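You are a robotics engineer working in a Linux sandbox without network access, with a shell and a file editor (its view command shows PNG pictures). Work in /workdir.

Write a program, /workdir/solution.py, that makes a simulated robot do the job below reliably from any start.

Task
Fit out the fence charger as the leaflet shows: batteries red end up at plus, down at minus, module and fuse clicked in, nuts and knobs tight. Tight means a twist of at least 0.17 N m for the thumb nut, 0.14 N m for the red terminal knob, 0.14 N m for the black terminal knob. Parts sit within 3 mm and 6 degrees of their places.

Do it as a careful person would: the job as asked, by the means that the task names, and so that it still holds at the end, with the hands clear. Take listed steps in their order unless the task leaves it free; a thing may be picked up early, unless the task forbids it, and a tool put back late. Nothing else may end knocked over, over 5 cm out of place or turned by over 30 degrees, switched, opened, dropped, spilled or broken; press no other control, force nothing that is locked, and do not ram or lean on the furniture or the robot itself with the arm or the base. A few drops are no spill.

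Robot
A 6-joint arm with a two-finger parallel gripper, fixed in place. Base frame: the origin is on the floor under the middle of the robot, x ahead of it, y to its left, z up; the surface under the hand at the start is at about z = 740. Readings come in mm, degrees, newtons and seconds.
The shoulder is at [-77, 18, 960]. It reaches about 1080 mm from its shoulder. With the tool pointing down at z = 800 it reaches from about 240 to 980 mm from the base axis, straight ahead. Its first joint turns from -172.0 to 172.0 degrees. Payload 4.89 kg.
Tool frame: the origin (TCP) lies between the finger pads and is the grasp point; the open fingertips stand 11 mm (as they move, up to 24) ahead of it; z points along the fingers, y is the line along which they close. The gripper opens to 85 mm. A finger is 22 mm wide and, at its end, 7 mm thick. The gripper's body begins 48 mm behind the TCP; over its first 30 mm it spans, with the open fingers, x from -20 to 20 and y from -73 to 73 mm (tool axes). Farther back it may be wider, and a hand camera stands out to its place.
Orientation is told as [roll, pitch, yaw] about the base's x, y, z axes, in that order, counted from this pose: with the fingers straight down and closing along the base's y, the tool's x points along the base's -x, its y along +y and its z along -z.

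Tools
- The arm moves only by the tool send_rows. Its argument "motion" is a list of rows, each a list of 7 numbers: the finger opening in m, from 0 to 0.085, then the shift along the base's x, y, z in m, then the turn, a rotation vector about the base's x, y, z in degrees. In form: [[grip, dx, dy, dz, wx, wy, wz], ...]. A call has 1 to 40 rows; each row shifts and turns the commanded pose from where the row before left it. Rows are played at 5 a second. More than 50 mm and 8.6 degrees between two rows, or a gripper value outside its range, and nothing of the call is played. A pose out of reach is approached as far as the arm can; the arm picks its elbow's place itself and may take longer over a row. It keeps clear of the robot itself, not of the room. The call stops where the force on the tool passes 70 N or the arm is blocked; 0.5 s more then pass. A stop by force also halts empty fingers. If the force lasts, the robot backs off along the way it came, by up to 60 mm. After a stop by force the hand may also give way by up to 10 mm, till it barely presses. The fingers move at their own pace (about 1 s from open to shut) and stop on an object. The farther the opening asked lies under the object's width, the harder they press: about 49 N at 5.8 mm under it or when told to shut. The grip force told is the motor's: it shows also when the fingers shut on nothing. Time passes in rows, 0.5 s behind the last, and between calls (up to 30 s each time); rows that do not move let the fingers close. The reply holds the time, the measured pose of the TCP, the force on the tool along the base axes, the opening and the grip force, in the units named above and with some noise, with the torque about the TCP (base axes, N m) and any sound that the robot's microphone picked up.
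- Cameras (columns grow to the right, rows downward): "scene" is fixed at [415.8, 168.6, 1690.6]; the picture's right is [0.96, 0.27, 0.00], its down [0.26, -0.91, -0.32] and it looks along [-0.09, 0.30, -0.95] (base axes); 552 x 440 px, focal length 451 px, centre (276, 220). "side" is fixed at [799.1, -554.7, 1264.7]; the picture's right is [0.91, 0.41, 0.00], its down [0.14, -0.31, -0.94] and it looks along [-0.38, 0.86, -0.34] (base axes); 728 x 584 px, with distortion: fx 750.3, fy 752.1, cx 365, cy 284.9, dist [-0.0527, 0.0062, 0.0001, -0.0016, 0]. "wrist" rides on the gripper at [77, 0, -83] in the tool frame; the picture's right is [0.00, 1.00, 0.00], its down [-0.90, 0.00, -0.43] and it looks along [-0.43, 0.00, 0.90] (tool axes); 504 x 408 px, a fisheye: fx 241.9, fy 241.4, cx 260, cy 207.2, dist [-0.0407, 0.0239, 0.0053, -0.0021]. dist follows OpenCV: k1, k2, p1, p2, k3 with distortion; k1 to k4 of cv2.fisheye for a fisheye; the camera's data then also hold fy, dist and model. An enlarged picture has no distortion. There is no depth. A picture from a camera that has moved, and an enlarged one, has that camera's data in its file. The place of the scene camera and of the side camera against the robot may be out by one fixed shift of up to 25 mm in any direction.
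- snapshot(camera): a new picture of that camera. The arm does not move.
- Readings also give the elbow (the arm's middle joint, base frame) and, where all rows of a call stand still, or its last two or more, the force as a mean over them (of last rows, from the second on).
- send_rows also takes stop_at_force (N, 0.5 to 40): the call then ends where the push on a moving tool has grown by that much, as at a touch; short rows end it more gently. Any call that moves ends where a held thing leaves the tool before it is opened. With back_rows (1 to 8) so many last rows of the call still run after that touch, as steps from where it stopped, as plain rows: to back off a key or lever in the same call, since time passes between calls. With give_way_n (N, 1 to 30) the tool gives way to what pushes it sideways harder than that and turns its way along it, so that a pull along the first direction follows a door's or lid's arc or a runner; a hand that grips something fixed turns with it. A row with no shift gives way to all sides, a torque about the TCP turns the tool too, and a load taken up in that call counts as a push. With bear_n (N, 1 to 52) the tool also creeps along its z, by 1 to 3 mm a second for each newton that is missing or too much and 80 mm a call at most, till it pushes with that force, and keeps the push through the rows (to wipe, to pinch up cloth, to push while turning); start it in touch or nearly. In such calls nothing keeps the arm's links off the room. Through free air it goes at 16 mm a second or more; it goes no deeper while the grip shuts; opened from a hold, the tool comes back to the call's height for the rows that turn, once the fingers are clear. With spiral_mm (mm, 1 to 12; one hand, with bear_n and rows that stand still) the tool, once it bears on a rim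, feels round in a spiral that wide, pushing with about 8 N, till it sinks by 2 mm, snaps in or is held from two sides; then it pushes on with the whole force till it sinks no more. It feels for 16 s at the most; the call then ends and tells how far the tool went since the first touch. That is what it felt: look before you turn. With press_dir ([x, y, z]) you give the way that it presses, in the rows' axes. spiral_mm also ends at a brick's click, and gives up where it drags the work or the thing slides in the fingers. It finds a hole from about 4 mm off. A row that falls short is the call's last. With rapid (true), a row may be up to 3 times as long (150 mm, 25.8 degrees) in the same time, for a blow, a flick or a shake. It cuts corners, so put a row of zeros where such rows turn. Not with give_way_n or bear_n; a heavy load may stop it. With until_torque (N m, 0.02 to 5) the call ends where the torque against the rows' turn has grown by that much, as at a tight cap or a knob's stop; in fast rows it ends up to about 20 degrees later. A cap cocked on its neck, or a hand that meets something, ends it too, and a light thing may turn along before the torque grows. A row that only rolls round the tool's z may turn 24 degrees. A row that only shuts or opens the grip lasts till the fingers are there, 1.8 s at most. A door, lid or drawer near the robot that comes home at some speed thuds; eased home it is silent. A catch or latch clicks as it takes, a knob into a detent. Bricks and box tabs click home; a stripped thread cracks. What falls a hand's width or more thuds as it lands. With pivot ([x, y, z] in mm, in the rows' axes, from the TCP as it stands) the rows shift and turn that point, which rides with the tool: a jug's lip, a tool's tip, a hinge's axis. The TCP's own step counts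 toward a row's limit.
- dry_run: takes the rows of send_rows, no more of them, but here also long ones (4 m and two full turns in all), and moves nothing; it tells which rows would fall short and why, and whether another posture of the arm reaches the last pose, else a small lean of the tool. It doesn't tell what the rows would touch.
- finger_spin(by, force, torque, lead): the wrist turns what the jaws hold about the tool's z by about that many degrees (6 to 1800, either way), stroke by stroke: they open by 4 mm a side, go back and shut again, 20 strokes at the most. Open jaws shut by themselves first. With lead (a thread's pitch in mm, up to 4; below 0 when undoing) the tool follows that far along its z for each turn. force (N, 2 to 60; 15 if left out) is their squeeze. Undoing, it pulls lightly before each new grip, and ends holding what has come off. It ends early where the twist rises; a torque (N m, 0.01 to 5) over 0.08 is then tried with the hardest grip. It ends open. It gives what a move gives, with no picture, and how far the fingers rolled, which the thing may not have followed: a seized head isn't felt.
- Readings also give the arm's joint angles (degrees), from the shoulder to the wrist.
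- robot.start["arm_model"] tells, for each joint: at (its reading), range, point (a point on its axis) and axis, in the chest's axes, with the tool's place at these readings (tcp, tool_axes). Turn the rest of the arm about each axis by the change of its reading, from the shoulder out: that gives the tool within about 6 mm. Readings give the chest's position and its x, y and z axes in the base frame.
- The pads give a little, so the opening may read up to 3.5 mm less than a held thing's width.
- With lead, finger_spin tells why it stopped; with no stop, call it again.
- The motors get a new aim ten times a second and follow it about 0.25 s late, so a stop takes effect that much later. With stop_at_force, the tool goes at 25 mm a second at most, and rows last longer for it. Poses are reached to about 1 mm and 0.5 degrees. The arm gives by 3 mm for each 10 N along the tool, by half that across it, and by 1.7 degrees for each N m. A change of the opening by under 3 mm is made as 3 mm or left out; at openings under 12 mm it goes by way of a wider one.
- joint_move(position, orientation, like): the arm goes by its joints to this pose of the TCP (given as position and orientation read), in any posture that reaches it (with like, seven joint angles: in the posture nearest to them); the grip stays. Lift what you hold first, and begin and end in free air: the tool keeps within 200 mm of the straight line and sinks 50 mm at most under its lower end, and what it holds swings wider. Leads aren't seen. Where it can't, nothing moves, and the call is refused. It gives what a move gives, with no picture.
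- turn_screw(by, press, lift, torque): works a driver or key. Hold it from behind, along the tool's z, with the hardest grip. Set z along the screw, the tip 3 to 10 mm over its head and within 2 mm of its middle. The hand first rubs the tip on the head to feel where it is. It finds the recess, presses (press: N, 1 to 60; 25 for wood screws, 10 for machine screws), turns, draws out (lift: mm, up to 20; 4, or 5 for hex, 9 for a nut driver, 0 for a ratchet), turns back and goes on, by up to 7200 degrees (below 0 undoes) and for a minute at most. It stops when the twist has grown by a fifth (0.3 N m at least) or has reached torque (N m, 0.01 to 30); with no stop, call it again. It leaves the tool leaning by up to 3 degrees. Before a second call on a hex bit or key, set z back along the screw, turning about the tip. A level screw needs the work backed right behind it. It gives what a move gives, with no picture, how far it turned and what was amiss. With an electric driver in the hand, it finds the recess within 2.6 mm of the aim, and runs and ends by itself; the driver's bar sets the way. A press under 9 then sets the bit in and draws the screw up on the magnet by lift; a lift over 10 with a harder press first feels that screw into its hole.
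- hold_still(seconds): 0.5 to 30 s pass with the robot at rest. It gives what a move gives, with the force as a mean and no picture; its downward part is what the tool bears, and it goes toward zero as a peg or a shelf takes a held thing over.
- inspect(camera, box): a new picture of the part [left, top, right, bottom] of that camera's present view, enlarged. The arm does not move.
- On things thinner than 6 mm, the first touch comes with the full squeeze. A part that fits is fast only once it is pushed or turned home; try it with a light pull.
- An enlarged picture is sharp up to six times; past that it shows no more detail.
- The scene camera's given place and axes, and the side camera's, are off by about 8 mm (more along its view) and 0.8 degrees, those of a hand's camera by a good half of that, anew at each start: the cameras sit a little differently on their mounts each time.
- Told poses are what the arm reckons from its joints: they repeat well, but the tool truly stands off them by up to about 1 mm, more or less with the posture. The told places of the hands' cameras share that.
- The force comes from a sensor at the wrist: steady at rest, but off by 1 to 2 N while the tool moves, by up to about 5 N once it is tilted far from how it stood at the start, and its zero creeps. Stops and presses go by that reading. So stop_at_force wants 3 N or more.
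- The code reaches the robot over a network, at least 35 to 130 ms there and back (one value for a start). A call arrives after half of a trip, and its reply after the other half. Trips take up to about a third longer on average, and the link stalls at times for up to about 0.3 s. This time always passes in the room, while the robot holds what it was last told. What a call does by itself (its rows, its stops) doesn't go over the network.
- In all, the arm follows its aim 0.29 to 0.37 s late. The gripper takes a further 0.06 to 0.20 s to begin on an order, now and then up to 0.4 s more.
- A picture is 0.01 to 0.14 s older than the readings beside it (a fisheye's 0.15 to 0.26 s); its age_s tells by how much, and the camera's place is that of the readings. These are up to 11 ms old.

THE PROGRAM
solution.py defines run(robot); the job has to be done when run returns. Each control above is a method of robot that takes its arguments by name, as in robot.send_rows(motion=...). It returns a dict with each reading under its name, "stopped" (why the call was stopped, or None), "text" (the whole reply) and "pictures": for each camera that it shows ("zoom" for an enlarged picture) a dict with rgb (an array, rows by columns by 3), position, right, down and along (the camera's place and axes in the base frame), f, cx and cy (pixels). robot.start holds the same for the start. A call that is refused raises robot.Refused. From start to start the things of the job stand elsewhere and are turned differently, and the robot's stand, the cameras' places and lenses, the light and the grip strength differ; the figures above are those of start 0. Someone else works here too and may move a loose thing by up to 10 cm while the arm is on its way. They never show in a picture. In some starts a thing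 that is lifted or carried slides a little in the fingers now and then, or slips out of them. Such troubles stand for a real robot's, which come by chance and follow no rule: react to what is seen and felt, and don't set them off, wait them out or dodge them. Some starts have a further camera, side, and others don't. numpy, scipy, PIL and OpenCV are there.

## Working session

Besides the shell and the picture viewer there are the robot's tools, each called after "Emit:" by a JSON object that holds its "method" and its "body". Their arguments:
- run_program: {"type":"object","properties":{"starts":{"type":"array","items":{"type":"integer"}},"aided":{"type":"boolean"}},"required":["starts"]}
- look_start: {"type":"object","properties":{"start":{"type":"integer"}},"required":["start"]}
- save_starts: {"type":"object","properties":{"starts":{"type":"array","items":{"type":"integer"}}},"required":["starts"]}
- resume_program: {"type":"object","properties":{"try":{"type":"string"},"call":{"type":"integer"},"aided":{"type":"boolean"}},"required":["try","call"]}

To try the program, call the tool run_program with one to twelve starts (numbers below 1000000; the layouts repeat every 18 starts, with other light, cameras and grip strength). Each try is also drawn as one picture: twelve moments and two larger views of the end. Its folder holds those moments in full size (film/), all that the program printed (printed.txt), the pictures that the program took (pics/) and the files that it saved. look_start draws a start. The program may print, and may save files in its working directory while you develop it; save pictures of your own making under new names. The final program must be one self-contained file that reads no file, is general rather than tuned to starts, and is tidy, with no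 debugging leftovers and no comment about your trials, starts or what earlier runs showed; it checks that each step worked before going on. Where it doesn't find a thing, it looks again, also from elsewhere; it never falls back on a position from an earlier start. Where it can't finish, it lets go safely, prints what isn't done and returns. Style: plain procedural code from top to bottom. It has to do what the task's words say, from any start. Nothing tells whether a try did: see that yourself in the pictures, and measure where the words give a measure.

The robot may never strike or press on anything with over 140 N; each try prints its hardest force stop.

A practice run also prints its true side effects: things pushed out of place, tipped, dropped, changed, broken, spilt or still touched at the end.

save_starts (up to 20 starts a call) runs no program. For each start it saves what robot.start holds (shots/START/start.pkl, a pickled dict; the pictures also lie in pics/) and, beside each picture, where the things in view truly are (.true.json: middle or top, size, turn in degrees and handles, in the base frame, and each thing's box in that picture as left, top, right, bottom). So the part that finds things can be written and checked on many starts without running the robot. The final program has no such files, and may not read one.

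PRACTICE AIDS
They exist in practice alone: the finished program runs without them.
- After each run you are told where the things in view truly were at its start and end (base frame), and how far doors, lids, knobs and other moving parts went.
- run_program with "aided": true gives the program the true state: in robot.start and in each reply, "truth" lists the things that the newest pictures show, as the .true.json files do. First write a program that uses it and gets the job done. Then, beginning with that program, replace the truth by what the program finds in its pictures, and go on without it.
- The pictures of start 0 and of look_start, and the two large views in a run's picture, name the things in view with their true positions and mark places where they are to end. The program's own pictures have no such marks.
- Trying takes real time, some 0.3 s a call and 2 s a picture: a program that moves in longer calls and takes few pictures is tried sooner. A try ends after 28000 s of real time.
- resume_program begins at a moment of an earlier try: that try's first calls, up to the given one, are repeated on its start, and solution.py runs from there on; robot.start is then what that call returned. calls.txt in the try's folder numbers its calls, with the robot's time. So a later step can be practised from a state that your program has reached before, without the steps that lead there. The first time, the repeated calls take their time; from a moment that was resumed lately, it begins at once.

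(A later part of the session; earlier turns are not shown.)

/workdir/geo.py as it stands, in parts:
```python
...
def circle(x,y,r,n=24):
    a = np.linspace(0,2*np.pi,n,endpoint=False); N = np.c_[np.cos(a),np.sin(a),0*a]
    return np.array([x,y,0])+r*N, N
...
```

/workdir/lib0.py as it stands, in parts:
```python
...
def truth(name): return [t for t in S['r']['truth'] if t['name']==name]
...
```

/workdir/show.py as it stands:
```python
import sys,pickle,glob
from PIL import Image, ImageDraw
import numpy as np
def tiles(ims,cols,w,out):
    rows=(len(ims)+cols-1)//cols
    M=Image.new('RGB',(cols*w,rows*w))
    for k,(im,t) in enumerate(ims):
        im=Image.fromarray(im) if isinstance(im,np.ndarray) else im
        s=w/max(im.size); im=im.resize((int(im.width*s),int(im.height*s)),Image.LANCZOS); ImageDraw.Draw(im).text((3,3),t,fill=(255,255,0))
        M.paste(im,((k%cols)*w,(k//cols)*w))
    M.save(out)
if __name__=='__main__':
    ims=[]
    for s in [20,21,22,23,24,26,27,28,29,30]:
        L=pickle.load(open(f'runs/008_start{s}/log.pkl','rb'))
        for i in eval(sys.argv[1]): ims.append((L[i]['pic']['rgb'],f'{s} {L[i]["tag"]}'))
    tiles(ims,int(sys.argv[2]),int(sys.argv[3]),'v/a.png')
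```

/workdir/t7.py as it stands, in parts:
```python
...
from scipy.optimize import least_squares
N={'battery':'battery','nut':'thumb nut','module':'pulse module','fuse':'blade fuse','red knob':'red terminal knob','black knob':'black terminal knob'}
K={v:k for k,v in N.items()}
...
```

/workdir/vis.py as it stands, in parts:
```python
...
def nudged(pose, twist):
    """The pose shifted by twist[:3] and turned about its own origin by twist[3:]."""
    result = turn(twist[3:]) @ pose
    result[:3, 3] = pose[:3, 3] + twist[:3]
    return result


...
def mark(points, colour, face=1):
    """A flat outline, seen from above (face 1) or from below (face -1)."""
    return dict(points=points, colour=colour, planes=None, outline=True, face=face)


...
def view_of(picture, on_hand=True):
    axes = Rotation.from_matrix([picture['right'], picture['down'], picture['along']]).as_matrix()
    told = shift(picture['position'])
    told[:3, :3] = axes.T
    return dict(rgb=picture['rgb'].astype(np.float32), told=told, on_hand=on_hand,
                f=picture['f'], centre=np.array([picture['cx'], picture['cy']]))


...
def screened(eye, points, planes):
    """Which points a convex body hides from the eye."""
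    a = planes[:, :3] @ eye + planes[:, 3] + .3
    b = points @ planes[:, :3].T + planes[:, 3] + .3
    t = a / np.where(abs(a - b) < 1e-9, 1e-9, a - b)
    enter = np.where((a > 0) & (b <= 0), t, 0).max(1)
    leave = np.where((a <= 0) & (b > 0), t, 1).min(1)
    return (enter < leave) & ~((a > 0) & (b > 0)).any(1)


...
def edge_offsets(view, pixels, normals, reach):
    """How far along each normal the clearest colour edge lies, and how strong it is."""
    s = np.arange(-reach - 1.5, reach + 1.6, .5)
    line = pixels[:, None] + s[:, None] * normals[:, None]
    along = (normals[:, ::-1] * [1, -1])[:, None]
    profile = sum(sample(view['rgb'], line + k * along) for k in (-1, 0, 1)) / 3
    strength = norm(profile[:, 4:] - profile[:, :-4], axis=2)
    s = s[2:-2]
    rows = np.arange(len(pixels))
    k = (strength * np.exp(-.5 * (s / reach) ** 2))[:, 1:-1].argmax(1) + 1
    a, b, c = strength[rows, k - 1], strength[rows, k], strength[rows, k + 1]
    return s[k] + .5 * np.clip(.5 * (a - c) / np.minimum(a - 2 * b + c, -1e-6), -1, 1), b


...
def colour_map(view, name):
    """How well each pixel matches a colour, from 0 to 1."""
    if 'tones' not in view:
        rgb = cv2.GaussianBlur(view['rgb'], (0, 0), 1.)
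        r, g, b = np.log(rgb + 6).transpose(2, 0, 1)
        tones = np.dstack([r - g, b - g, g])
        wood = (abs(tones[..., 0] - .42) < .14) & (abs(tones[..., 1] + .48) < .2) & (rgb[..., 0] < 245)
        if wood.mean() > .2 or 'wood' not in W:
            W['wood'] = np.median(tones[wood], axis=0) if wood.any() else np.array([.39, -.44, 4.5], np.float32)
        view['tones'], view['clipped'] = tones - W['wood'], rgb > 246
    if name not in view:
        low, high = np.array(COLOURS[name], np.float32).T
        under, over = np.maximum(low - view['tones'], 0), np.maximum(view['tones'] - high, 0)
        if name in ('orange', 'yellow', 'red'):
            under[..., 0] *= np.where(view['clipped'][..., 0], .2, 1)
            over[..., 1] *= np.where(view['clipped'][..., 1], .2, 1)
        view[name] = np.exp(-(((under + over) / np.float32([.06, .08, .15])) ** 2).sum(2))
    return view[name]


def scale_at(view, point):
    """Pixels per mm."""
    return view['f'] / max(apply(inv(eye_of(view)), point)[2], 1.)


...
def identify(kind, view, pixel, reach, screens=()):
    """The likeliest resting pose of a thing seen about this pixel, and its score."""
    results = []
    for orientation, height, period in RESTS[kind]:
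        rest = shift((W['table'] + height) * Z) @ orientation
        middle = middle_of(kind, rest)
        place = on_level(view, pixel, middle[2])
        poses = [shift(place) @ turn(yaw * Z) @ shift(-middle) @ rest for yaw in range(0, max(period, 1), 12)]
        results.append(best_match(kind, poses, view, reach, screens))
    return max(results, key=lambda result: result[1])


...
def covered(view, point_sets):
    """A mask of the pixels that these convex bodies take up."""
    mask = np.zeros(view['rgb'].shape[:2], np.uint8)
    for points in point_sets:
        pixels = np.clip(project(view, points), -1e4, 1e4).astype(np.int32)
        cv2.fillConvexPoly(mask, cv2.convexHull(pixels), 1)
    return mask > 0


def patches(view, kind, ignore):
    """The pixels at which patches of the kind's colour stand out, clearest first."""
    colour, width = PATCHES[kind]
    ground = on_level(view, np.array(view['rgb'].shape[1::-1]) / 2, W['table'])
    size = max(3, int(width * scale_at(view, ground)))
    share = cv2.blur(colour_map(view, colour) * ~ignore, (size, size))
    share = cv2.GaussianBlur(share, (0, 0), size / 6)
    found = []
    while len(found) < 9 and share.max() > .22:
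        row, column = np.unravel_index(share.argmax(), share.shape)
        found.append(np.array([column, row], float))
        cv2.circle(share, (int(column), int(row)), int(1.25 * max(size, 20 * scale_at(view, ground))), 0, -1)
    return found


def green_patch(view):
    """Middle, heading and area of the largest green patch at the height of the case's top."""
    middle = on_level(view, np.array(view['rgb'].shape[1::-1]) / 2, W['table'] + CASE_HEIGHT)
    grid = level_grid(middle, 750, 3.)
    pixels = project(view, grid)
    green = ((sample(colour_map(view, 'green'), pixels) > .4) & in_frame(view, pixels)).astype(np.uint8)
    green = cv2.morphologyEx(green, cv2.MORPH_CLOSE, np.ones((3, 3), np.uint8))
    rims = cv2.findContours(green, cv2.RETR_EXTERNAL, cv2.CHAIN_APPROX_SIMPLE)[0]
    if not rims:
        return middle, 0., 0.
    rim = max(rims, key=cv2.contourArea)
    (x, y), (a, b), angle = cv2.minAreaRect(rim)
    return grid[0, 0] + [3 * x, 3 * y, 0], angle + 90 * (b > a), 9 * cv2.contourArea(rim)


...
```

```bash
cd /workdir; cat > t8.py <<'E'
from t4 import *
R=[]
for s in (20,21,22,26,28,29,30):
    L=pickle.load(open(f'runs/008_start{s}/log.pkl','rb')); T=json.load(open(f'runs/008_start{s}/truth.json')); W.clear(); W['mount'],case=cal[s]; W['table']=case[2,3]-48
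    t=[t for t in T if t['name'] in('pulse module','blade fuse') and t['tilt']==0][0]
    c=np.r_[t['centre'][:2],756]+towards(45)*(30 if t['name'][0]=='b' else -30)
    for l in (L[1],L[5],L[6]):
        v=view_of(l['pic']); colour_map(v,'wood'); u=project(v,c+np.array([towards(45)*a+towards(-45)*b for a in(-10,-45) for b in (-20,20)])*(1 if t['name'][0]=='p' else -1))
        if in_frame(v,u,4).all(): R.append(np.median(sample(v['tones'],u[None])[0],0))
print(np.round(R,2).tolist())
E
python3 t8.py | cut -c1-900 | sed 's/0000[0-9]*//g; s/9999[0-9]*//g'
cat > p1.py <<'E'
"""Fits out the fence charger: batteries, cover, thumb nuts, pulse module, fuse and terminal knobs.

Everything is measured with the hand camera, which is first calibrated on the markings of the case.
Each part is found by its colour, located by fitting its outline, measured again in the hand,
and set in by feel. Grips and paths are checked against a model of the hand, the arm and the scene.
"""
import cv2
import numpy as np
from scipy.spatial import ConvexHull
from scipy.spatial.transform import Rotation

W = {}  # what is known of the robot and the scene


# ------------------------------------------------------------------ geometry
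# Lengths are in mm and angles in degrees. Poses are 4 x 4 matrices.
# A twist is a shift followed by a rotation vector.

X, Y, Z = np.eye(3)
FREE = np.eye(6)
ON_TABLE = FREE[[0, 1, 5]]
inv = np.linalg.inv
norm = np.linalg.norm


def shift(v):
    pose = np.eye(4)
    pose[:3, 3] = v
    return pose


def turn(v):
    pose = np.eye(4)
    pose[:3, :3] = cv2.Rodrigues(np.radians(v))[0]
    return pose


def turn_of(pose):
    return Rotation.from_matrix(pose[:3, :3]).as_rotvec(degrees=True)


def apply(pose, points):
    return np.asarray(points) @ pose[:3, :3].T + pose[:3, 3]


def heading(v):
    return np.degrees(np.arctan2(v[1], v[0]))


def towards(angle):
    return turn(angle * Z)[:3, 0]


def wrap(angle):
    return (angle + 180) % 360 - 180


def raised(pose, height):
    return shift(height * Z) @ pose


def nudged(pose, twist):
    """The pose shifted by twist[:3] and turned about its own origin by twist[3:]."""
    result = turn(twist[3:]) @ pose
    result[:3, 3] = pose[:3, 3] + twist[:3]
    return result


def twist_between(a, b):
    return np.r_[b[:3, 3] - a[:3, 3], turn_of(b @ inv(a))]


def level_grid(middle, half, step):
    d = np.arange(-half, half + step / 2, step)
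    x, y = np.meshgrid(d, d)
    return np.dstack([x, y, 0 * x]) + middle


def block(length, width, low, high, x=0., y=0., bevel=0.):
    half = np.array([length, width, high - low]) / 2
    signs = np.array([[i, j, k] for i in (-1, 1) for j in (-1, 1) for k in (-1, 1)])
    corners = np.vstack([signs * (half - bevel * (1 - axis)) for axis in (X, Y, Z)])
    return np.unique(corners + [x, y, (low + high) / 2], axis=0)


def lathe(profile, x=0., y=0.):
    a = np.radians(np.arange(0, 360, 10))
    return np.vstack([np.c_[x + r * np.cos(a), y + r * np.sin(a), z + 0 * a] for r, z in profile])


def planes_of(points):
    return np.unique(ConvexHull(points).equations.round(6), axis=0)


def solid(points, colour=None):
    """A convex piece. Only pieces with a colour are looked for in pictures."""
    return dict(points=points, colour=colour, planes=planes_of(points), face=0)


def mark(points, colour=None, face=1):
    """A flat outline, seen from above (face 1) or from below (face -1)."""
    return dict(points=points, colour=colour, planes=None, face=face)


# ------------------------------------------------------------------ the kit
# A part's origin is the middle of its lower end, with z up (a battery's red end is its top).
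# The case's origin is the middle of its top, with x towards the sockets.

UPRIGHT, ON_SIDE, ON_EDGE, UPTURNED = np.eye(4), turn(90 * X), turn(90 * Y), turn(180 * X)
CASE_HEIGHT = 48.
BORES = [(x, y) for y in (-23.6, 23.6) for x in (-107.2, -60., -12.8)]
SIGNS = [(x, np.sign(y) * 54.1) for x, y in BORES]
BORE_DEPTH, BATTERY_LENGTH = 39.8, 61.5
SEATS = {
    'cover': [shift([-60, 0, 0])],
    'nut': [shift([16, 0, 26.5]), shift([-136, 0, 26.5])],
    'module': [shift([117.1, 32, -10])],
    'fuse': [shift([62.1, 32, -10])],
    'red knob': [shift([65.9, -38, 0])],
    'black knob': [shift([122.1, -38, 0])],
}
# How far over its seat a part first meets what it goes onto or into.
ENTRY = {'battery': BORE_DEPTH, 'cover': 18.5, 'nut': 15.5, 'module': 10, 'fuse': 10, 'red knob': 16, 'black knob': 16}
ROUND = ('battery', 'nut', 'red knob', 'black knob')
TIGHT = 0.28  # N m, safely over the least twist asked for any nut or knob

KNOB = [(13.3, 4.2), (13.3, 16.5), (12.6, 19.5), (8, 21), (3, 21.9)]
LEAFLET_FRONT = np.array([[x, y, z] for x in (-210., 210.) for y, z in ((0, 0), (96.5, 265))])
SHAPES = {
    'case': [mark(block(300, 124, 0, 0), 'green'), solid(block(300, 124, -CASE_HEIGHT, 0))]
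    + [solid(lathe([(3, 0), (3, 42)], *seat[:2, 3])) for seat in SEATS['nut']]
    + [solid(lathe([(3, 0), (3, 16)], *SEATS[c + ' knob'][0][:2, 3])) for c in ('red', 'black')]
    + [mark(lathe([(17, 0)], *SEATS[c + ' knob'][0][:2, 3]), c) for c in ('red', 'black')]
    + [mark(lathe([(6.4, 0)], *xy)) for xy in SIGNS]
    + [mark(block(length - line, width - line, 0, 0, *SEATS[kind][0][:2, 3]))
       for kind, length, width in (('module', 50.7, 36.7), ('fuse', 36.7, 16.7)) for line in (0, 4.4)],
    'battery': [solid(lathe([(15.6, 0), (16.55, 1), (16.55, 41.5)]), 'blue'),
                solid(lathe([(16.55, 41.5), (16.55, 58.6), (15.6, 59.6)]), 'red'),
                mark(lathe([(4.65, BATTERY_LENGTH)])), mark(lathe([(11, 0)]), face=-1)],
    'cover': [solid(block(172, 92, 0, 26.5, bevel=.4), 'grey'), solid(block(50, 14, 26.5, 42.5))]
    + [mark(lathe([(3.75, 26.5)], x)) for x in (-76, 76)],
    'nut': [solid(lathe([(12, 4), (12, 14)])), solid(lathe([(8, 0), (8, 4)])),
            mark(lathe([(12.28, 14)]), 'brass'), mark(lathe([(4.2, 14)]))],
    'red knob': [solid(lathe(KNOB), 'red'), solid(lathe([(9, 0), (9, 4.2)]))],
    'black knob': [solid(lathe(KNOB), 'black'), solid(lathe([(9, 0), (9, 4.2)]))],
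    'module': [solid(block(43.9, 29.7, 10, 48, bevel=1.1), 'orange'), solid(block(24.2, 8, 0, 10, bevel=.3), 'black')],
    'fuse': [solid(block(29, 8.9, 10, 32, bevel=.75), 'yellow'), solid(block(20, 2.5, .6, 10), 'grey')],
    'holder': [solid(block(56, 112, 0, 16), 'brown')],
    'leaflet': [mark(LEAFLET_FRONT, 'grey'), solid(np.vstack([LEAFLET_FRONT, LEAFLET_FRONT[::2] + 193 * Y]))],
}

# Ranges of log(red / green), log(blue / green) and log(green), counted from the table's wood.
COLOURS = {
    'wood': [(-.05, .05), (-.08, .15), (-.7, .6)],
    'brown': [(-.03, .12), (.07, .22), (-1.2, -.15)],
    'green': [(-.8, -.52), (.05, .22), (-1., .5)],
    'blue': [(-.85, -.48), (.54, 1.), (-.8, .8)],
    'red': [(.35, 1.), (.15, .42), (-1., .5)],
    'brass': [(-.2, -.07), (-.45, -.2), (.15, 1.)],
    'orange': [(.12, .35), (-.5, -.16), (-.4, .8)],
    'yellow': [(-.42, -.19), (-1.6, -.42), (.1, 1.3)],
    'black': [(-.42, -.24), (.28, .48), (-1.6, -.1)],
    'grey': [(-.44, -.28), (.27, .46), (.25, 1.4)],
}
# The colour and width of the patch that gives each loose thing away.
PATCHES = {
    'battery': ('blue', 28), 'cover': ('grey', 80), 'module': ('orange', 34), 'fuse': ('yellow', 14),
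    'nut': ('brass', 20), 'red knob': ('red', 20), 'black knob': ('black', 18), 'holder': ('brown', 50),
}
# How a thing may rest, likeliest first: orientation, height of its origin over the table,
# and the turn about the vertical after which it looks the same.
KNOB_RESTS = [(UPRIGHT, 0, 0), (ON_SIDE, 13, 360)]
RESTS = {
    'battery': [(ON_SIDE, 22, 360), (ON_SIDE, 16.5, 360), (UPRIGHT, 0, 0), (UPTURNED, 60, 0)],
    'cover': [(UPRIGHT, 0, 180)],
    'nut': [(UPRIGHT, 0, 0)],
    'module': [(ON_SIDE, 15, 360), (UPRIGHT, 6, 180), (ON_EDGE, 22, 360), (UPTURNED, 48, 180)],
    'fuse': [(ON_SIDE, 4.5, 360), (UPRIGHT, 6, 180)],
    'red knob': KNOB_RESTS, 'black knob': KNOB_RESTS,
    'holder': [(UPRIGHT, 0, 180)],
}
# How a part is gripped: its widths along its own y and x, and the heights on its axis at which
# the fingers take it from its top, from its side and from its bottom.
KNOB_GRIP = ((25, 25), (13, 12, 12))
GRIPS = {
    'battery': ((33, 33), (44.5, 30, 15.5)), 'cover': ((14, None), (35, 35, 35)), 'nut': ((24, 24), (8, 9, 9)),
    'module': ((30, 44), (36, 29, 24)), 'fuse': ((9, 29), (24, 22, 20)),
    'red knob': KNOB_GRIP, 'black knob': KNOB_GRIP,
}


def size_of(kind):
    return np.ptp(np.vstack([piece['points'] for piece in SHAPES[kind]]), axis=0).max()


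def middle_of(kind, pose):
    return apply(pose, SHAPES[kind][0]['points'].mean(0))


def solids_of(kind):
    return [piece for piece in SHAPES[kind] if not piece['face']]


def planes_at(things):
    return [piece['planes'] @ inv(pose) for kind, pose in things for piece in solids_of(kind)]


def corners_at(things):
    return [apply(pose, piece['points']) for kind, pose in things for piece in solids_of(kind)]


def fitted_parts():
    return [(kind, W['case'] @ seat) for kind, seat in W['fitted']]


# ------------------------------------------------------------------ measuring in pictures

def view_of(picture, on_hand):
    told = shift(picture['position'])
    told[:3, :3] = Rotation.from_matrix([picture['right'], picture['down'], picture['along']]).as_matrix().T
    return dict(rgb=picture['rgb'].astype(np.float32), told=told, on_hand=on_hand, hand=[], screens=[],
                f=picture['f'], centre=np.array([picture['cx'], picture['cy']]))


def eye_of(view):
    return view['told'] @ W['mount'] if view['on_hand'] else view['told']


def project(view, points):
    c = apply(inv(eye_of(view)), points)
    return view['f'] * c[..., :2] / np.maximum(c[..., 2:], 1.) + view['centre']


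def on_level(view, pixel, height):
    eye = eye_of(view)
    ray = eye[:3, :3] @ np.r_[(pixel - view['centre']) / view['f'], 1]
    return eye[:3, 3] + ray * (height - eye[2, 3]) / min(ray[2], -.05)


def scale_at(view, point):
    """Pixels per mm."""
    return view['f'] / max(apply(inv(eye_of(view)), point)[2], 1.)


def frame_of(view):
    return np.array(view['rgb'].shape[1::-1])


def in_frame(view, pixels, margin=0.):
    return ((pixels > margin) & (pixels < frame_of(view) - 1 - margin)).all(-1)


def sample(image, pixels):
    pixels = pixels.astype(np.float32)
    return cv2.remap(image, pixels[..., 0], pixels[..., 1], cv2.INTER_LINEAR, borderMode=cv2.BORDER_REPLICATE)


def covered(view, bodies):
    """A mask of the pixels that these convex bodies take up."""
    mask = np.zeros(view['rgb'].shape[:2], np.uint8)
    for corners in bodies:
        pixels = np.clip(project(view, corners), -1e4, 1e4).astype(np.int32)
        cv2.fillConvexPoly(mask, cv2.convexHull(pixels), 1)
    return cv2.dilate(mask, np.ones((5, 5), np.uint8)) > 0


def colour_map(view, name):
    """How well each pixel matches a colour, from 0 to 1."""
    if 'tones' not in view:
        rgb = cv2.GaussianBlur(view['rgb'], (0, 0), 1.)
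        r, g, b = np.log(rgb + 6).transpose(2, 0, 1)
        tones = np.dstack([r - g, b - g, g])
        wood = (abs(tones[..., 0] - .42) < .14) & (abs(tones[..., 1] + .48) < .2) & (rgb[..., 0] < 245)
        if wood.mean() > .25:
            W['wood'] = np.median(tones[wood], axis=0)
        view['tones'], view['clipped'] = tones - W['wood'], rgb > 246
    if name not in view:
        low, high = np.array(COLOURS[name], np.float32).T
        under, over = np.maximum(low - view['tones'], 0), np.maximum(view['tones'] - high, 0)
        if name in ('orange', 'yellow', 'red'):  # a clipped channel hides how strong these are
            under[..., 0] *= np.where(view['clipped'][..., 0], .2, 1)
            over[..., 1] *= np.where(view['clipped'][..., 1], .2, 1)
        view[name] = np.exp(-(((under + over) / np.float32([.06, .08, .15])) ** 2).sum(2))
    return view[name]


def screened(eye, points, planes):
    """Which points a convex body hides from the eye."""
    a = planes[:, :3] @ eye + planes[:, 3] + .3
    b = points @ planes[:, :3].T + planes[:, 3] + .3
    t = a / np.where(abs(a - b) < 1e-9, 1e-9, a - b)
    enter = np.where((a > 0) & (b <= 0), t, 0).max(1)
    leave = np.where((a <= 0) & (b > 0), t, 1).min(1)
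    return (enter < leave) & ~((a > 0) & (b > 0)).any(1)


def outline(kind, pose, view, others=()):
    """Points on a thing's outlines: places, pixels, outward normals, piece numbers, and which are in sight."""
    eye = eye_of(view)[:3, 3]
    own_eye = apply(inv(pose), eye)
    found = [np.zeros((0, 6))]
    for number, piece in enumerate(SHAPES[kind]):
        points = piece['points']
        if (own_eye[2] - points[0, 2]) * piece['face'] < 10 if piece['face'] else not piece['colour']:
            continue
        pixels = project(view, apply(pose, points))
        first = cv2.convexHull(pixels.astype(np.float32), returnPoints=False)[:, 0]
        second = np.roll(first, -1)
        side = pixels[second] - pixels[first]
        ends = np.r_[0, np.cumsum(norm(side, axis=1))]
        count = int(np.clip(ends[-1] / 5, 10, 90))
        k, share = np.divmod(np.interp((np.arange(count) + .5) / count * ends[-1], ends, np.arange(len(ends))), 1)
        k = k.astype(int)
        own = points[first[k]] + share[:, None] * (points[second[k]] - points[first[k]])
        hidden = np.zeros(count, bool)
        for other in solids_of(kind):
            if other is not piece:
                hidden |= screened(own_eye, own, other['planes'])
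        normals = side[k, ::-1] * [1, -1] / norm(side[k], axis=1)[:, None]
        found.append(np.c_[apply(pose, own), normals, np.full(count, number)][~hidden])
    found = np.vstack(found)
    places = found[:, :3]
    pixels = project(view, places)
    seen = in_frame(view, pixels, 3)
    for planes in (*view['screens'], *others):
        seen &= ~screened(eye, places, planes)
    return places, pixels, found[:, 3:5], found[:, 5].astype(int), seen


def edge_offsets(view, pixels, normals, reach):
    """How far along each normal the clearest colour edge lies, and how strong it is."""
    s = np.arange(-reach - 1.5, reach + 1.6, .5)
    line = pixels[:, None] + s[:, None] * normals[:, None]
    along = (normals[:, ::-1] * [1, -1])[:, None]
    profile = sum(sample(view['rgb'], line + k * along) for k in (-1, 0, 1)) / 3
    strength = norm(profile[:, 4:] - profile[:, :-4], axis=2)
    s = s[2:-2]
    rows = np.arange(len(pixels))
    k = (strength * np.exp(-.5 * (s / reach) ** 2))[:, 1:-1].argmax(1) + 1
    a, b, c = strength[rows, k - 1], strength[rows, k], strength[rows, k + 1]
    return s[k] + .5 * np.clip(.5 * (a - c) / np.minimum(a - 2 * b + c, -1e-6), -1, 1), b


def refine(kind, pose, views, freedoms, reach, others=(), calibrate=False):
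    """Moves a thing along the given twists till its outlines lie on edges within reach (mm) in the views.

    A shorter twist is a stiffer freedom. Gives the pose and the share of the outline with an edge
    under it. With calibrate, the hand camera's seat on its mount is adjusted as well.
    """
    scale = scale_at(views[0], pose[:3, 3])
    moved = np.zeros(len(freedoms) + 6 * calibrate)
    support = 0.
    for share in (1, 1, .6, .4, .25, .15, .15):
        span = max(2.5, share * reach * scale)
        slopes, misses, weights = [], [], []
        for view in views:
            places, pixels, normals, _, seen = outline(kind, pose, view, others)
            if seen.sum() < 8:
                continue
            places, normals = places[seen], normals[seen]
            offsets, strength = edge_offsets(view, pixels[seen], normals, span)
            eye = eye_of(view)
            c = apply(inv(eye), places)
            own = view['f'] / c[:, 2:] * np.c_[normals, -(normals * c[:, :2]).sum(1) / c[:, 2]]
            world = own @ eye[:3, :3].T
            slope = np.c_[world, np.radians(np.cross(places - pose[:3, 3], world))] @ freedoms.T
            slopes.append(np.c_[slope, -own, -np.radians(np.cross(c, own))] if calibrate else slope)
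            misses.append(offsets)
            weights.append(np.clip((strength - 6) / 25, 0, 1))
        if not slopes:
            return pose, 0.
        slope, miss, weight = np.vstack(slopes), np.concatenate(misses), np.concatenate(weights)
        step = np.zeros(len(moved))
        for tolerance in (1., .5, .25, .25):
            w = weight / (1 + ((miss - slope @ step) / max(.5, tolerance * span)) ** 2)
            step = np.linalg.solve(slope.T @ (w[:, None] * slope) + .05 * np.eye(len(step)),
                                   slope.T @ (w * miss) - .05 * moved)
        moved += step
        pose = nudged(pose, step[:len(freedoms)] @ freedoms)
        if calibrate:
            W['mount'] = W['mount'] @ shift(step[-6:-3]) @ turn(step[-3:])
        support = np.mean((abs(miss - slope @ step) < max(1.2, .3 * scale)) & (weight > .3))
    return pose, support


def match(kind, pose, view, margin, shifts, others=()):
    """For each shift of a thing, how well its colours fill its outline and end there."""
    places, _, normals, numbers, seen = outline(kind, pose, view, others)
    total, count = np.zeros(len(shifts)), 0
    for number, piece in enumerate(SHAPES[kind]):
        use = (numbers == number) & seen
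        if piece['colour'] and use.any():
            pixels = project(view, places[use] + shifts[:, None])
            across = normals[use] * max(1.5, margin * scale_at(view, places[use].mean(0)))
            inner, outer = pixels - across, pixels + across
            likeness = colour_map(view, piece['colour'])
            contrast = np.clip(norm(sample(view['rgb'], inner) - sample(view['rgb'], outer), axis=2) / 40, 0, 1)
            total += (contrast * (.25 + .75 * sample(likeness, inner)) * (1 - .7 * sample(likeness, outer))).sum(1)
            count += use.sum()
    return total / max(count, 1) * min(1, seen.sum() / (.6 * len(seen) + 1))


def best_match(kind, poses, view, reach, others=(), margin=None, plane=UPRIGHT, freedoms=ON_TABLE):
    """The best of these poses, each tried within reach in the plane and then fitted, and its score."""
    margin = margin or np.clip(size_of(kind) / 14, 1.8, 7)
    shifts = level_grid(np.zeros(3), margin * np.ceil(reach / margin), margin).reshape(-1, 3) @ plane[:3, :3].T
    scores = np.array([match(kind, pose, view, margin, shifts, others) for pose in poses])
    i, k = np.unravel_index(scores.argmax(), scores.shape)
    pose = shift(shifts[k]) @ poses[i]
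    if scores[i, k] < .15:
        return pose, 0.
    pose, support = refine(kind, pose, [view], freedoms, 1.2 * margin, others)
    return pose, np.sqrt(support * match(kind, pose, view, 1.8, np.zeros((1, 3)), others)[0])


def identify(kind, view, pixel, reach, others):
    """The likeliest resting pose of a thing seen about this pixel, and its score."""
    results = []
    for rank, (orientation, height, period) in enumerate(RESTS[kind]):
        rest = raised(orientation, W['table'] + height)
        middle = middle_of(kind, rest)
        place = on_level(view, pixel, middle[2])
        poses = [shift(place) @ turn(yaw * Z) @ shift(-middle) @ rest for yaw in range(0, max(period, 1), 12)]
        pose, score = best_match(kind, poses, view, reach, others)
        results.append((pose, score - .015 * rank))
    return max(results, key=lambda result: result[1])


def table_mask(view):
    wood = cv2.morphologyEx(np.uint8(colour_map(view, 'wood') > .5), cv2.MORPH_OPEN, np.ones((9, 9), np.uint8))
    mask = np.zeros_like(wood)
    if wood.any():
        cv2.fillConvexPoly(mask, cv2.convexHull(cv2.findNonZero(wood)), 1)
    return mask > 0


def patches(view, kind, allowed):
    """The pixels at which patches of the kind's colour stand out, clearest first."""
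    colour, width = PATCHES[kind]
    scale = scale_at(view, on_level(view, frame_of(view) / 2, W['table']))
    size = max(3, int(width * scale))
    likeness = colour_map(view, colour) * allowed
    share = cv2.blur(likeness, (size, size)) - .8 * cv2.blur(likeness, (3 * size, 3 * size))
    share = cv2.GaussianBlur(share, (0, 0), size / 6)
    found = []
    while len(found) < 8 and share.max() > .15:
        row, column = np.unravel_index(share.argmax(), share.shape)
        found.append(np.array([column, row], float))
        cv2.circle(share, (int(column), int(row)), int(1.25 * max(size, 20 * scale)), 0, -1)
    return found


def things_in(view):
    """The loose things in a view, and a mask of the table that it shows."""
    fixed = [('case', W['case']), ('leaflet', W['leaflet'])] + fitted_parts()
    shown = table_mask(view) & ~covered(view, view['hand'] + corners_at(fixed))
    allowed = shown.copy()
    things = []
    for kind in PATCHES:
        for pixel in patches(view, kind, allowed):
            if not allowed[int(pixel[1]), int(pixel[0])]:
                continue
            before = [(t['kind'], t['pose']) for t in things if t['kind'] != kind]
            pose, score = identify(kind, view, pixel, .35 * PATCHES[kind][1] + 3, planes_at(fixed[:1] + before))
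            if score > (.4 if kind == 'holder' else .55):
                things.append(dict(kind=kind, pose=pose, score=score))
                if score > .65:
                    allowed &= ~covered(view, corners_at([(kind, pose)]))
    return things, shown


def green_patch(view):
    """Middle, heading and area of the largest green patch at the height of the case's top."""
    grid = level_grid(on_level(view, frame_of(view) / 2, W['table'] + CASE_HEIGHT), 750, 3.)
    pixels = project(view, grid)
    green = np.uint8((sample(colour_map(view, 'green'), pixels) > .4) & in_frame(view, pixels))
    green = cv2.morphologyEx(green, cv2.MORPH_CLOSE, np.ones((3, 3), np.uint8))
    rims = cv2.findContours(green, cv2.RETR_EXTERNAL, cv2.CHAIN_APPROX_SIMPLE)[0]
    if not rims:
        return None, 0., 0.
    rim = max(rims, key=cv2.contourArea)
    (x, y), (a, b), angle = cv2.minAreaRect(rim)
    return grid[0, 0] + [3 * x, 3 * y, 0], angle + 90 * (b > a), 9 * cv2.contourArea(rim)


def case_in(view):
    middle, yaw, area = green_patch(view)
    if area < 12000:
        return None, 0.
    results = []
    for flip in (0, 180):
        poses = [shift(middle) @ turn((yaw + flip + extra) * Z) for extra in range(-9, 10, 3)]
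        pose = best_match('case', poses, view, 24, margin=4.)[0]
        results.append(refine('case', pose, [view], FREE[[0, 1, 2, 5]], 4.))
    return max(results, key=lambda result: result[1])


def plus_bores(view):
    """Which bores are marked with a red plus; None unless all six signs are plain."""
    rings = np.array([lathe([(5.2, 0)], *xy) for xy in SIGNS])
    pixels = project(view, apply(W['case'], rings))
    r, g, b = sample(view['rgb'], pixels).mean(1).T + 6
    redness = np.log(r / g)
    if in_frame(view, pixels).all() and ((redness > .4) | (abs(redness) < .25)).all():
        return list(redness > .4)
    return None
E
cat > t5.py <<'E'
from p1 import *
import pickle,json,time
from show import tiles
cal=pickle.load(open('cal.pkl','rb'))
def draw(im,v,kind,pose,col=(0,255,255)):
    _,u,_,_,seen=outline(kind,pose,v)
    for q in u[seen]: cv2.circle(im,tuple(np.round(q*4).astype(int)),3,col,-1,shift=2)
def fingers(l):
    T=shift(l['p']); T[:3,:3]=l['R']; g=l['gap']/2
    return [apply(T,block(22,14,-30,11,y=s*(g+7))) for s in(-1,1)]+[apply(T,block(40,34,-55,-26,y=s*(g+15))) for s in(-1,1)]
N={'battery':'battery','cover':'battery cover','nut':'thumb nut','module':'pulse module','fuse':'blade fuse','red knob':'red terminal knob','black knob':'black terminal knob'}
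H={'battery':30.75,'cover':21.25,'nut':7,'module':24,'fuse':16,'red knob':11,'black knob':11,'holder':0}
ims=[]; good={}; bad={}
for s in cal:
    L=pickle.load(open(f'runs/008_start{s}/log.pkl','rb')); T=json.load(open(f'runs/008_start{s}/truth.json')); W.clear(); W['mount'],case=cal[s]; W['table']=case[2,3]-48
    W.update(case=case,leaflet=shift([0,0,-2000]),fitted=[],wood=np.float32([.39,-.44,4.5]))
    print(s,np.array(plus_bores(view_of(L[0]['pic'],True)))*1,end=' ')
    for l in L[4:7]+L[1:2]:
        t0=time.time(); v=view_of(l['pic'],True); v['hand']=fingers(l); v['screens']=[planes_of(f) for f in v['hand']]; im=l['pic']['rgb'].copy()
        for t in things_in(v)[0]:
            kind,p,sc=t.values(); c=apply(p,[0,0,H[kind]]); e=min([norm(c-t['centre']) for t in T if t['name']==N.get(kind)]+[999])
            (good if e<12 else bad).setdefault(kind,[]).append((round(sc,2),round(e,1),s))
            draw(im,v,kind,p,(0,255,255) if e<12 else (255,0,255))
        ims.append((im,f'{s} {time.time()-t0:.1f}s'))
print()
for k in PATCHES:
    g=sorted(good.get(k,[])); b=sorted(bad.get(k,[]))[::-1]
    print(k,len(g),np.array(g[:4]).tolist(),np.median([x[0] for x in g]) if g else 0,'| bad',len(b),np.array(b[:5]).tolist())
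tiles([ims[i] for i in (1,3,5,7,13,14,21,22,29,30,37,38)],4,400,'v/a.png')
E
time python3 t5.py
```

```text
[[0.01, 0.09, -0.23], [0.00, 0.1, -0.31], [0.01, 0.10, -0.33], [0.00, 0.1, -0.15], [0.00, 0.11, -0.28], [0.02, 0.1, -0.31], [0.00, 0.10, -0.10], [-0.00, 0.15, -0.18], [-0.0, 0.14, -0.20], [0.02, 0.07, -0.15], [0.00, 0.10, -0.27], [0.01, 0.1, -0.31], [0.03, 0.09, -0.17], [0.03, 0.10, -0.340
19 [1 0 1 0 1 0] 20 [1 0 1 0 1 0] 21 [1 0 1 0 1 0] 22 [1 0 1 0 1 0] 23 [1 0 1 0 1 0] 24 [1 0 1 0 1 0] 26 [1 0 1 0 1 0] 27 [1 0 1 0 1 0] 28 [1 0 1 0 1 0] 29 [1 0 1 0 1 0] 30 [1 0 1 0 1 0] 
battery 131 [[0.55, 7.4, 27.0], [0.55, 10.0, 24.0], [0.57, 1.9, 21.0], [0.57, 7.7, 26.0]] 0.77 | bad 4 [[0.75, 12.2, 24.0], [0.64, 13.1, 30.0], [0.58, 19.6, 24.0], [0.57, 16.2, 20.0]]
cover 22 [[0.86, 0.9, 22.0], [0.87, 1.5, 20.0], [0.87, 3.4, 24.0], [0.89, 1.5, 28.0]] 0.98 | bad 18 [[0.79, 596.7, 19.0], [0.72, 571.9, 30.0], [0.65, 605.8, 21.0], [0.65, 401.4, 30.0], [0.64, 445.0, 27.0]]
module 26 [[0.56, 0.7, 22.0], [0.58, 9.8, 24.0], [0.6, 0.7, 23.0], [0.62, 1.3, 22.0]] 0.735 | bad 2 [[0.67, 29.9, 27.0], [0.63, 12.1, 24.0]]
fuse 34 [[0.69, 0.5, 29.0], [0.74, 2.1, 24.0], [0.76, 0.7, 30.0], [0.78, 0.8, 22.0]] 0.89 | bad 0 []
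nut 72 [[0.76, 4.5, 27.0], [0.78, 1.1, 29.0], [0.8, 1.1, 26.0], [0.81, 0.7, 29.0]] 0.92 | bad 5 [[0.68, 790.9, 23.0], [0.62, 839.4, 23.0], [0.61, 909.3, 23.0], [0.56, 702.1, 29.0], [0.55, 885.2, 23.0]]
red knob 43 [[0.62, 2.0, 19.0], [0.66, 0.9, 28.0], [0.71, 3.1, 21.0], [0.74, 1.6, 20.0]] 0.87 | bad 24 [[0.86, 313.3, 30.0], [0.83, 326.7, 22.0], [0.78, 625.1, 29.0], [0.76, 671.3, 23.0], [0.76, 545.4, 24.0]]
black knob 41 [[0.63, 3.6, 27.0], [0.64, 1.6, 20.0], [0.65, 0.3, 26.0], [0.66, 0.8, 28.0]] 0.73 | bad 20 [[0.7, 411.7, 22.0], [0.69, 458.5, 30.0], [0.69, 392.9, 20.0], [0.66, 324.0, 24.0], [0.64, 253.0, 21.0]]
holder 0 [] 0 | bad 55 [[0.67, 999.0, 27.0], [0.66, 999.0, 19.0], [0.6, 999.0, 19.0], [0.59, 999.0, 21.0], [0.56, 999.0, 21.0]]
real	1m1.261s
user	1m1.119s
sys	0m0.316s
```

View /workdir/v/a.png

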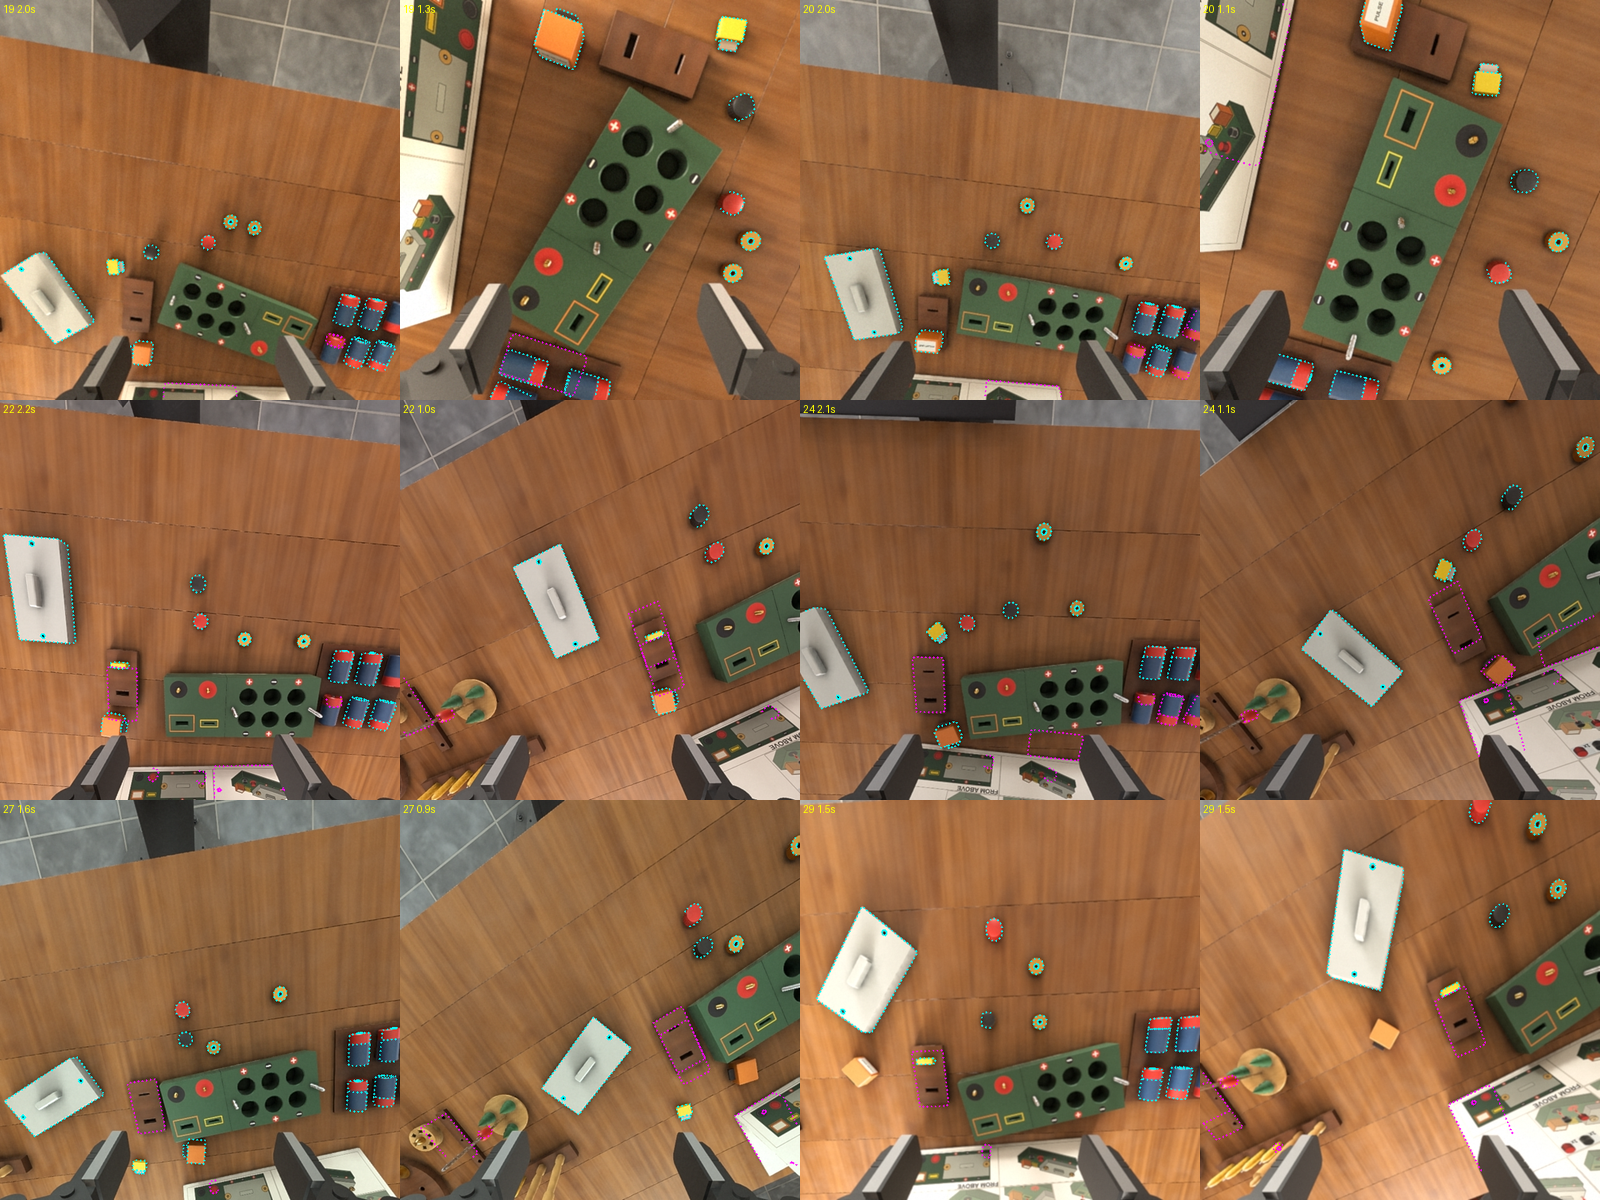

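```bash
cd /workdir; python3 - <<'E'
s=open('p1.py').read()
s=s.replace("""        view['tones'], view['clipped'] = tones - W['wood'], rgb > 246
""","""        sums = np.dstack([(tones - W['wood']) * wood[..., None], np.float32(wood)])[::8, ::8]
        sums = cv2.resize(cv2.GaussianBlur(sums, (0, 0), 6), wood.shape[::-1])
        view['tones'] = tones - W['wood'] - sums[..., :3] / (sums[..., 3:] + .1)
        view['clipped'] = rgb > 246
""")
s=s.replace("""    'holder': [solid(block(56, 112, 0, 16), 'brown')],
""","""    'holder': [solid(block(56, 112, 0, 16), 'brown'),
               mark(block(25.5, 9.5, 16, 16, y=30), 'dark'), mark(block(22, 4.5, 16, 16, y=-30), 'dark')],
""").replace("""    'brown': [(-.03, .12), (.07, .22), (-1.2, -.15)],
""","""    'brown': [(-.03, .1), (.08, .22), (-1.2, -.18)],
    'dark': [(-.4, .3), (-.1, .5), (-3., -.7)],
""").replace("'holder': [(UPRIGHT, 0, 180)]","'holder': [(UPRIGHT, 0, 360)]")
s=s.replace("""            under[..., 0] *= np.where(view['clipped'][..., 0], .2, 1)
""","""            under[..., 0] *= np.where(view['clipped'][..., 0], .15, 1)
""").replace("'orange': [(.12, .35), (-.5, -.16), (-.4, .8)]","'orange': [(.11, .35), (-.5, -.13), (-.4, .8)]")
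open('p1.py','w').write(s)
s=open('t5.py').read()
s=s.replace("        for t in things_in(v)[0]:\n","""        th,shown=things_in(v)
        for t in T:
            k=[k for k in N if N[k]==t['name']]; u=project(v,np.array(t['centre']))
            if k and in_frame(v,u,25) and cv2.erode(np.uint8(shown),np.ones((15,15)))[int(u[1]),int(u[0])] and not any(x['kind']==k[0] and norm(apply(x['pose'],[0,0,H[k[0]]])-t['centre'])<20 for x in th): print('MISS',k,l['tag'],sample(v['tones'],u[None,None])[0,0].round(2),end=' ')
        for t in th:
""").replace("print(s,np.array(plus_bores(view_of(L[0]['pic'],True)))*1,end=' ')","print(s,end=' ')")
open('t5.py','w').write(s)
E
time python3 t5.py
```

```text
19 MISS ['battery'] over [-0.51  0.64  0.13] 20 MISS ['battery'] over [-0.37  0.61  0.11] MISS ['battery'] case [-0.6   0.62  0.36] 21 22 23 MISS ['battery'] over [-0.32  0.61  0.19] 24 MISS ['battery'] over [-0.44  0.63  0.09] MISS ['battery'] over [-0.33  0.6  -0.04] 26 27 MISS ['battery'] over [-0.47  0.62  0.04] MISS ['module'] over [ 0.17 -0.29  0.3 ] MISS ['module'] over [ 0.15 -0.29  0.4 ] 28 MISS ['battery'] over [-0.53  0.69  0.18] 29 MISS ['battery'] over [-0.45  0.65  0.09] MISS ['module'] over [-0.16 -0.04  0.43] MISS ['module'] over [-0.07 -0.12  0.43] 30 
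battery 127 [[0.56, 2.0, 21.0], [0.56, 7.7, 26.0], [0.57, 7.9, 29.0], [0.58, 4.3, 22.0]] 0.79 | bad 5 [[0.75, 12.2, 24.0], [0.64, 14.9, 26.0], [0.64, 13.1, 30.0], [0.58, 19.6, 24.0], [0.58, 12.3, 21.0]]
cover 21 [[0.86, 0.9, 22.0], [0.86, 3.3, 24.0], [0.89, 1.5, 20.0], [0.95, 2.7, 27.0]] 0.98 | bad 23 [[0.8, 16.7, 28.0], [0.79, 596.7, 19.0], [0.73, 574.2, 22.0], [0.72, 571.9, 30.0], [0.65, 445.0, 27.0]]
module 27 [[0.57, 0.5, 22.0], [0.6, 2.4, 19.0], [0.6, 10.5, 24.0], [0.61, 1.3, 22.0]] 0.68 | bad 1 [[0.66, 29.4, 27.0]]
fuse 34 [[0.7, 0.5, 29.0], [0.73, 2.0, 24.0], [0.76, 0.7, 30.0], [0.79, 0.7, 22.0]] 0.89 | bad 1 [[0.59, 595.4, 29.0]]
nut 72 [[0.76, 4.6, 27.0], [0.79, 1.1, 26.0], [0.8, 0.7, 29.0], [0.81, 1.4, 19.0]] 0.91 | bad 4 [[0.68, 790.9, 23.0], [0.63, 839.4, 23.0], [0.61, 909.3, 23.0], [0.61, 696.9, 29.0]]
red knob 43 [[0.63, 2.0, 19.0], [0.66, 0.9, 28.0], [0.71, 3.1, 21.0], [0.74, 1.6, 20.0]] 0.87 | bad 26 [[0.86, 313.3, 30.0], [0.83, 326.5, 22.0], [0.78, 303.5, 20.0], [0.77, 679.5, 21.0], [0.77, 671.3, 23.0]]
black knob 41 [[0.6, 2.9, 27.0], [0.64, 0.3, 26.0], [0.64, 0.9, 19.0], [0.64, 1.6, 20.0]] 0.72 | bad 4 [[0.64, 393.1, 20.0], [0.59, 320.4, 21.0], [0.57, 452.3, 30.0], [0.56, 411.4, 22.0]]
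holder 0 [] 0 | bad 28 [[0.68, 999.0, 24.0], [0.68, 999.0, 23.0], [0.65, 999.0, 19.0], [0.63, 999.0, 20.0], [0.61, 999.0, 30.0]]
real	1m14.434s
user	1m14.399s
sys	0m0.232s
```

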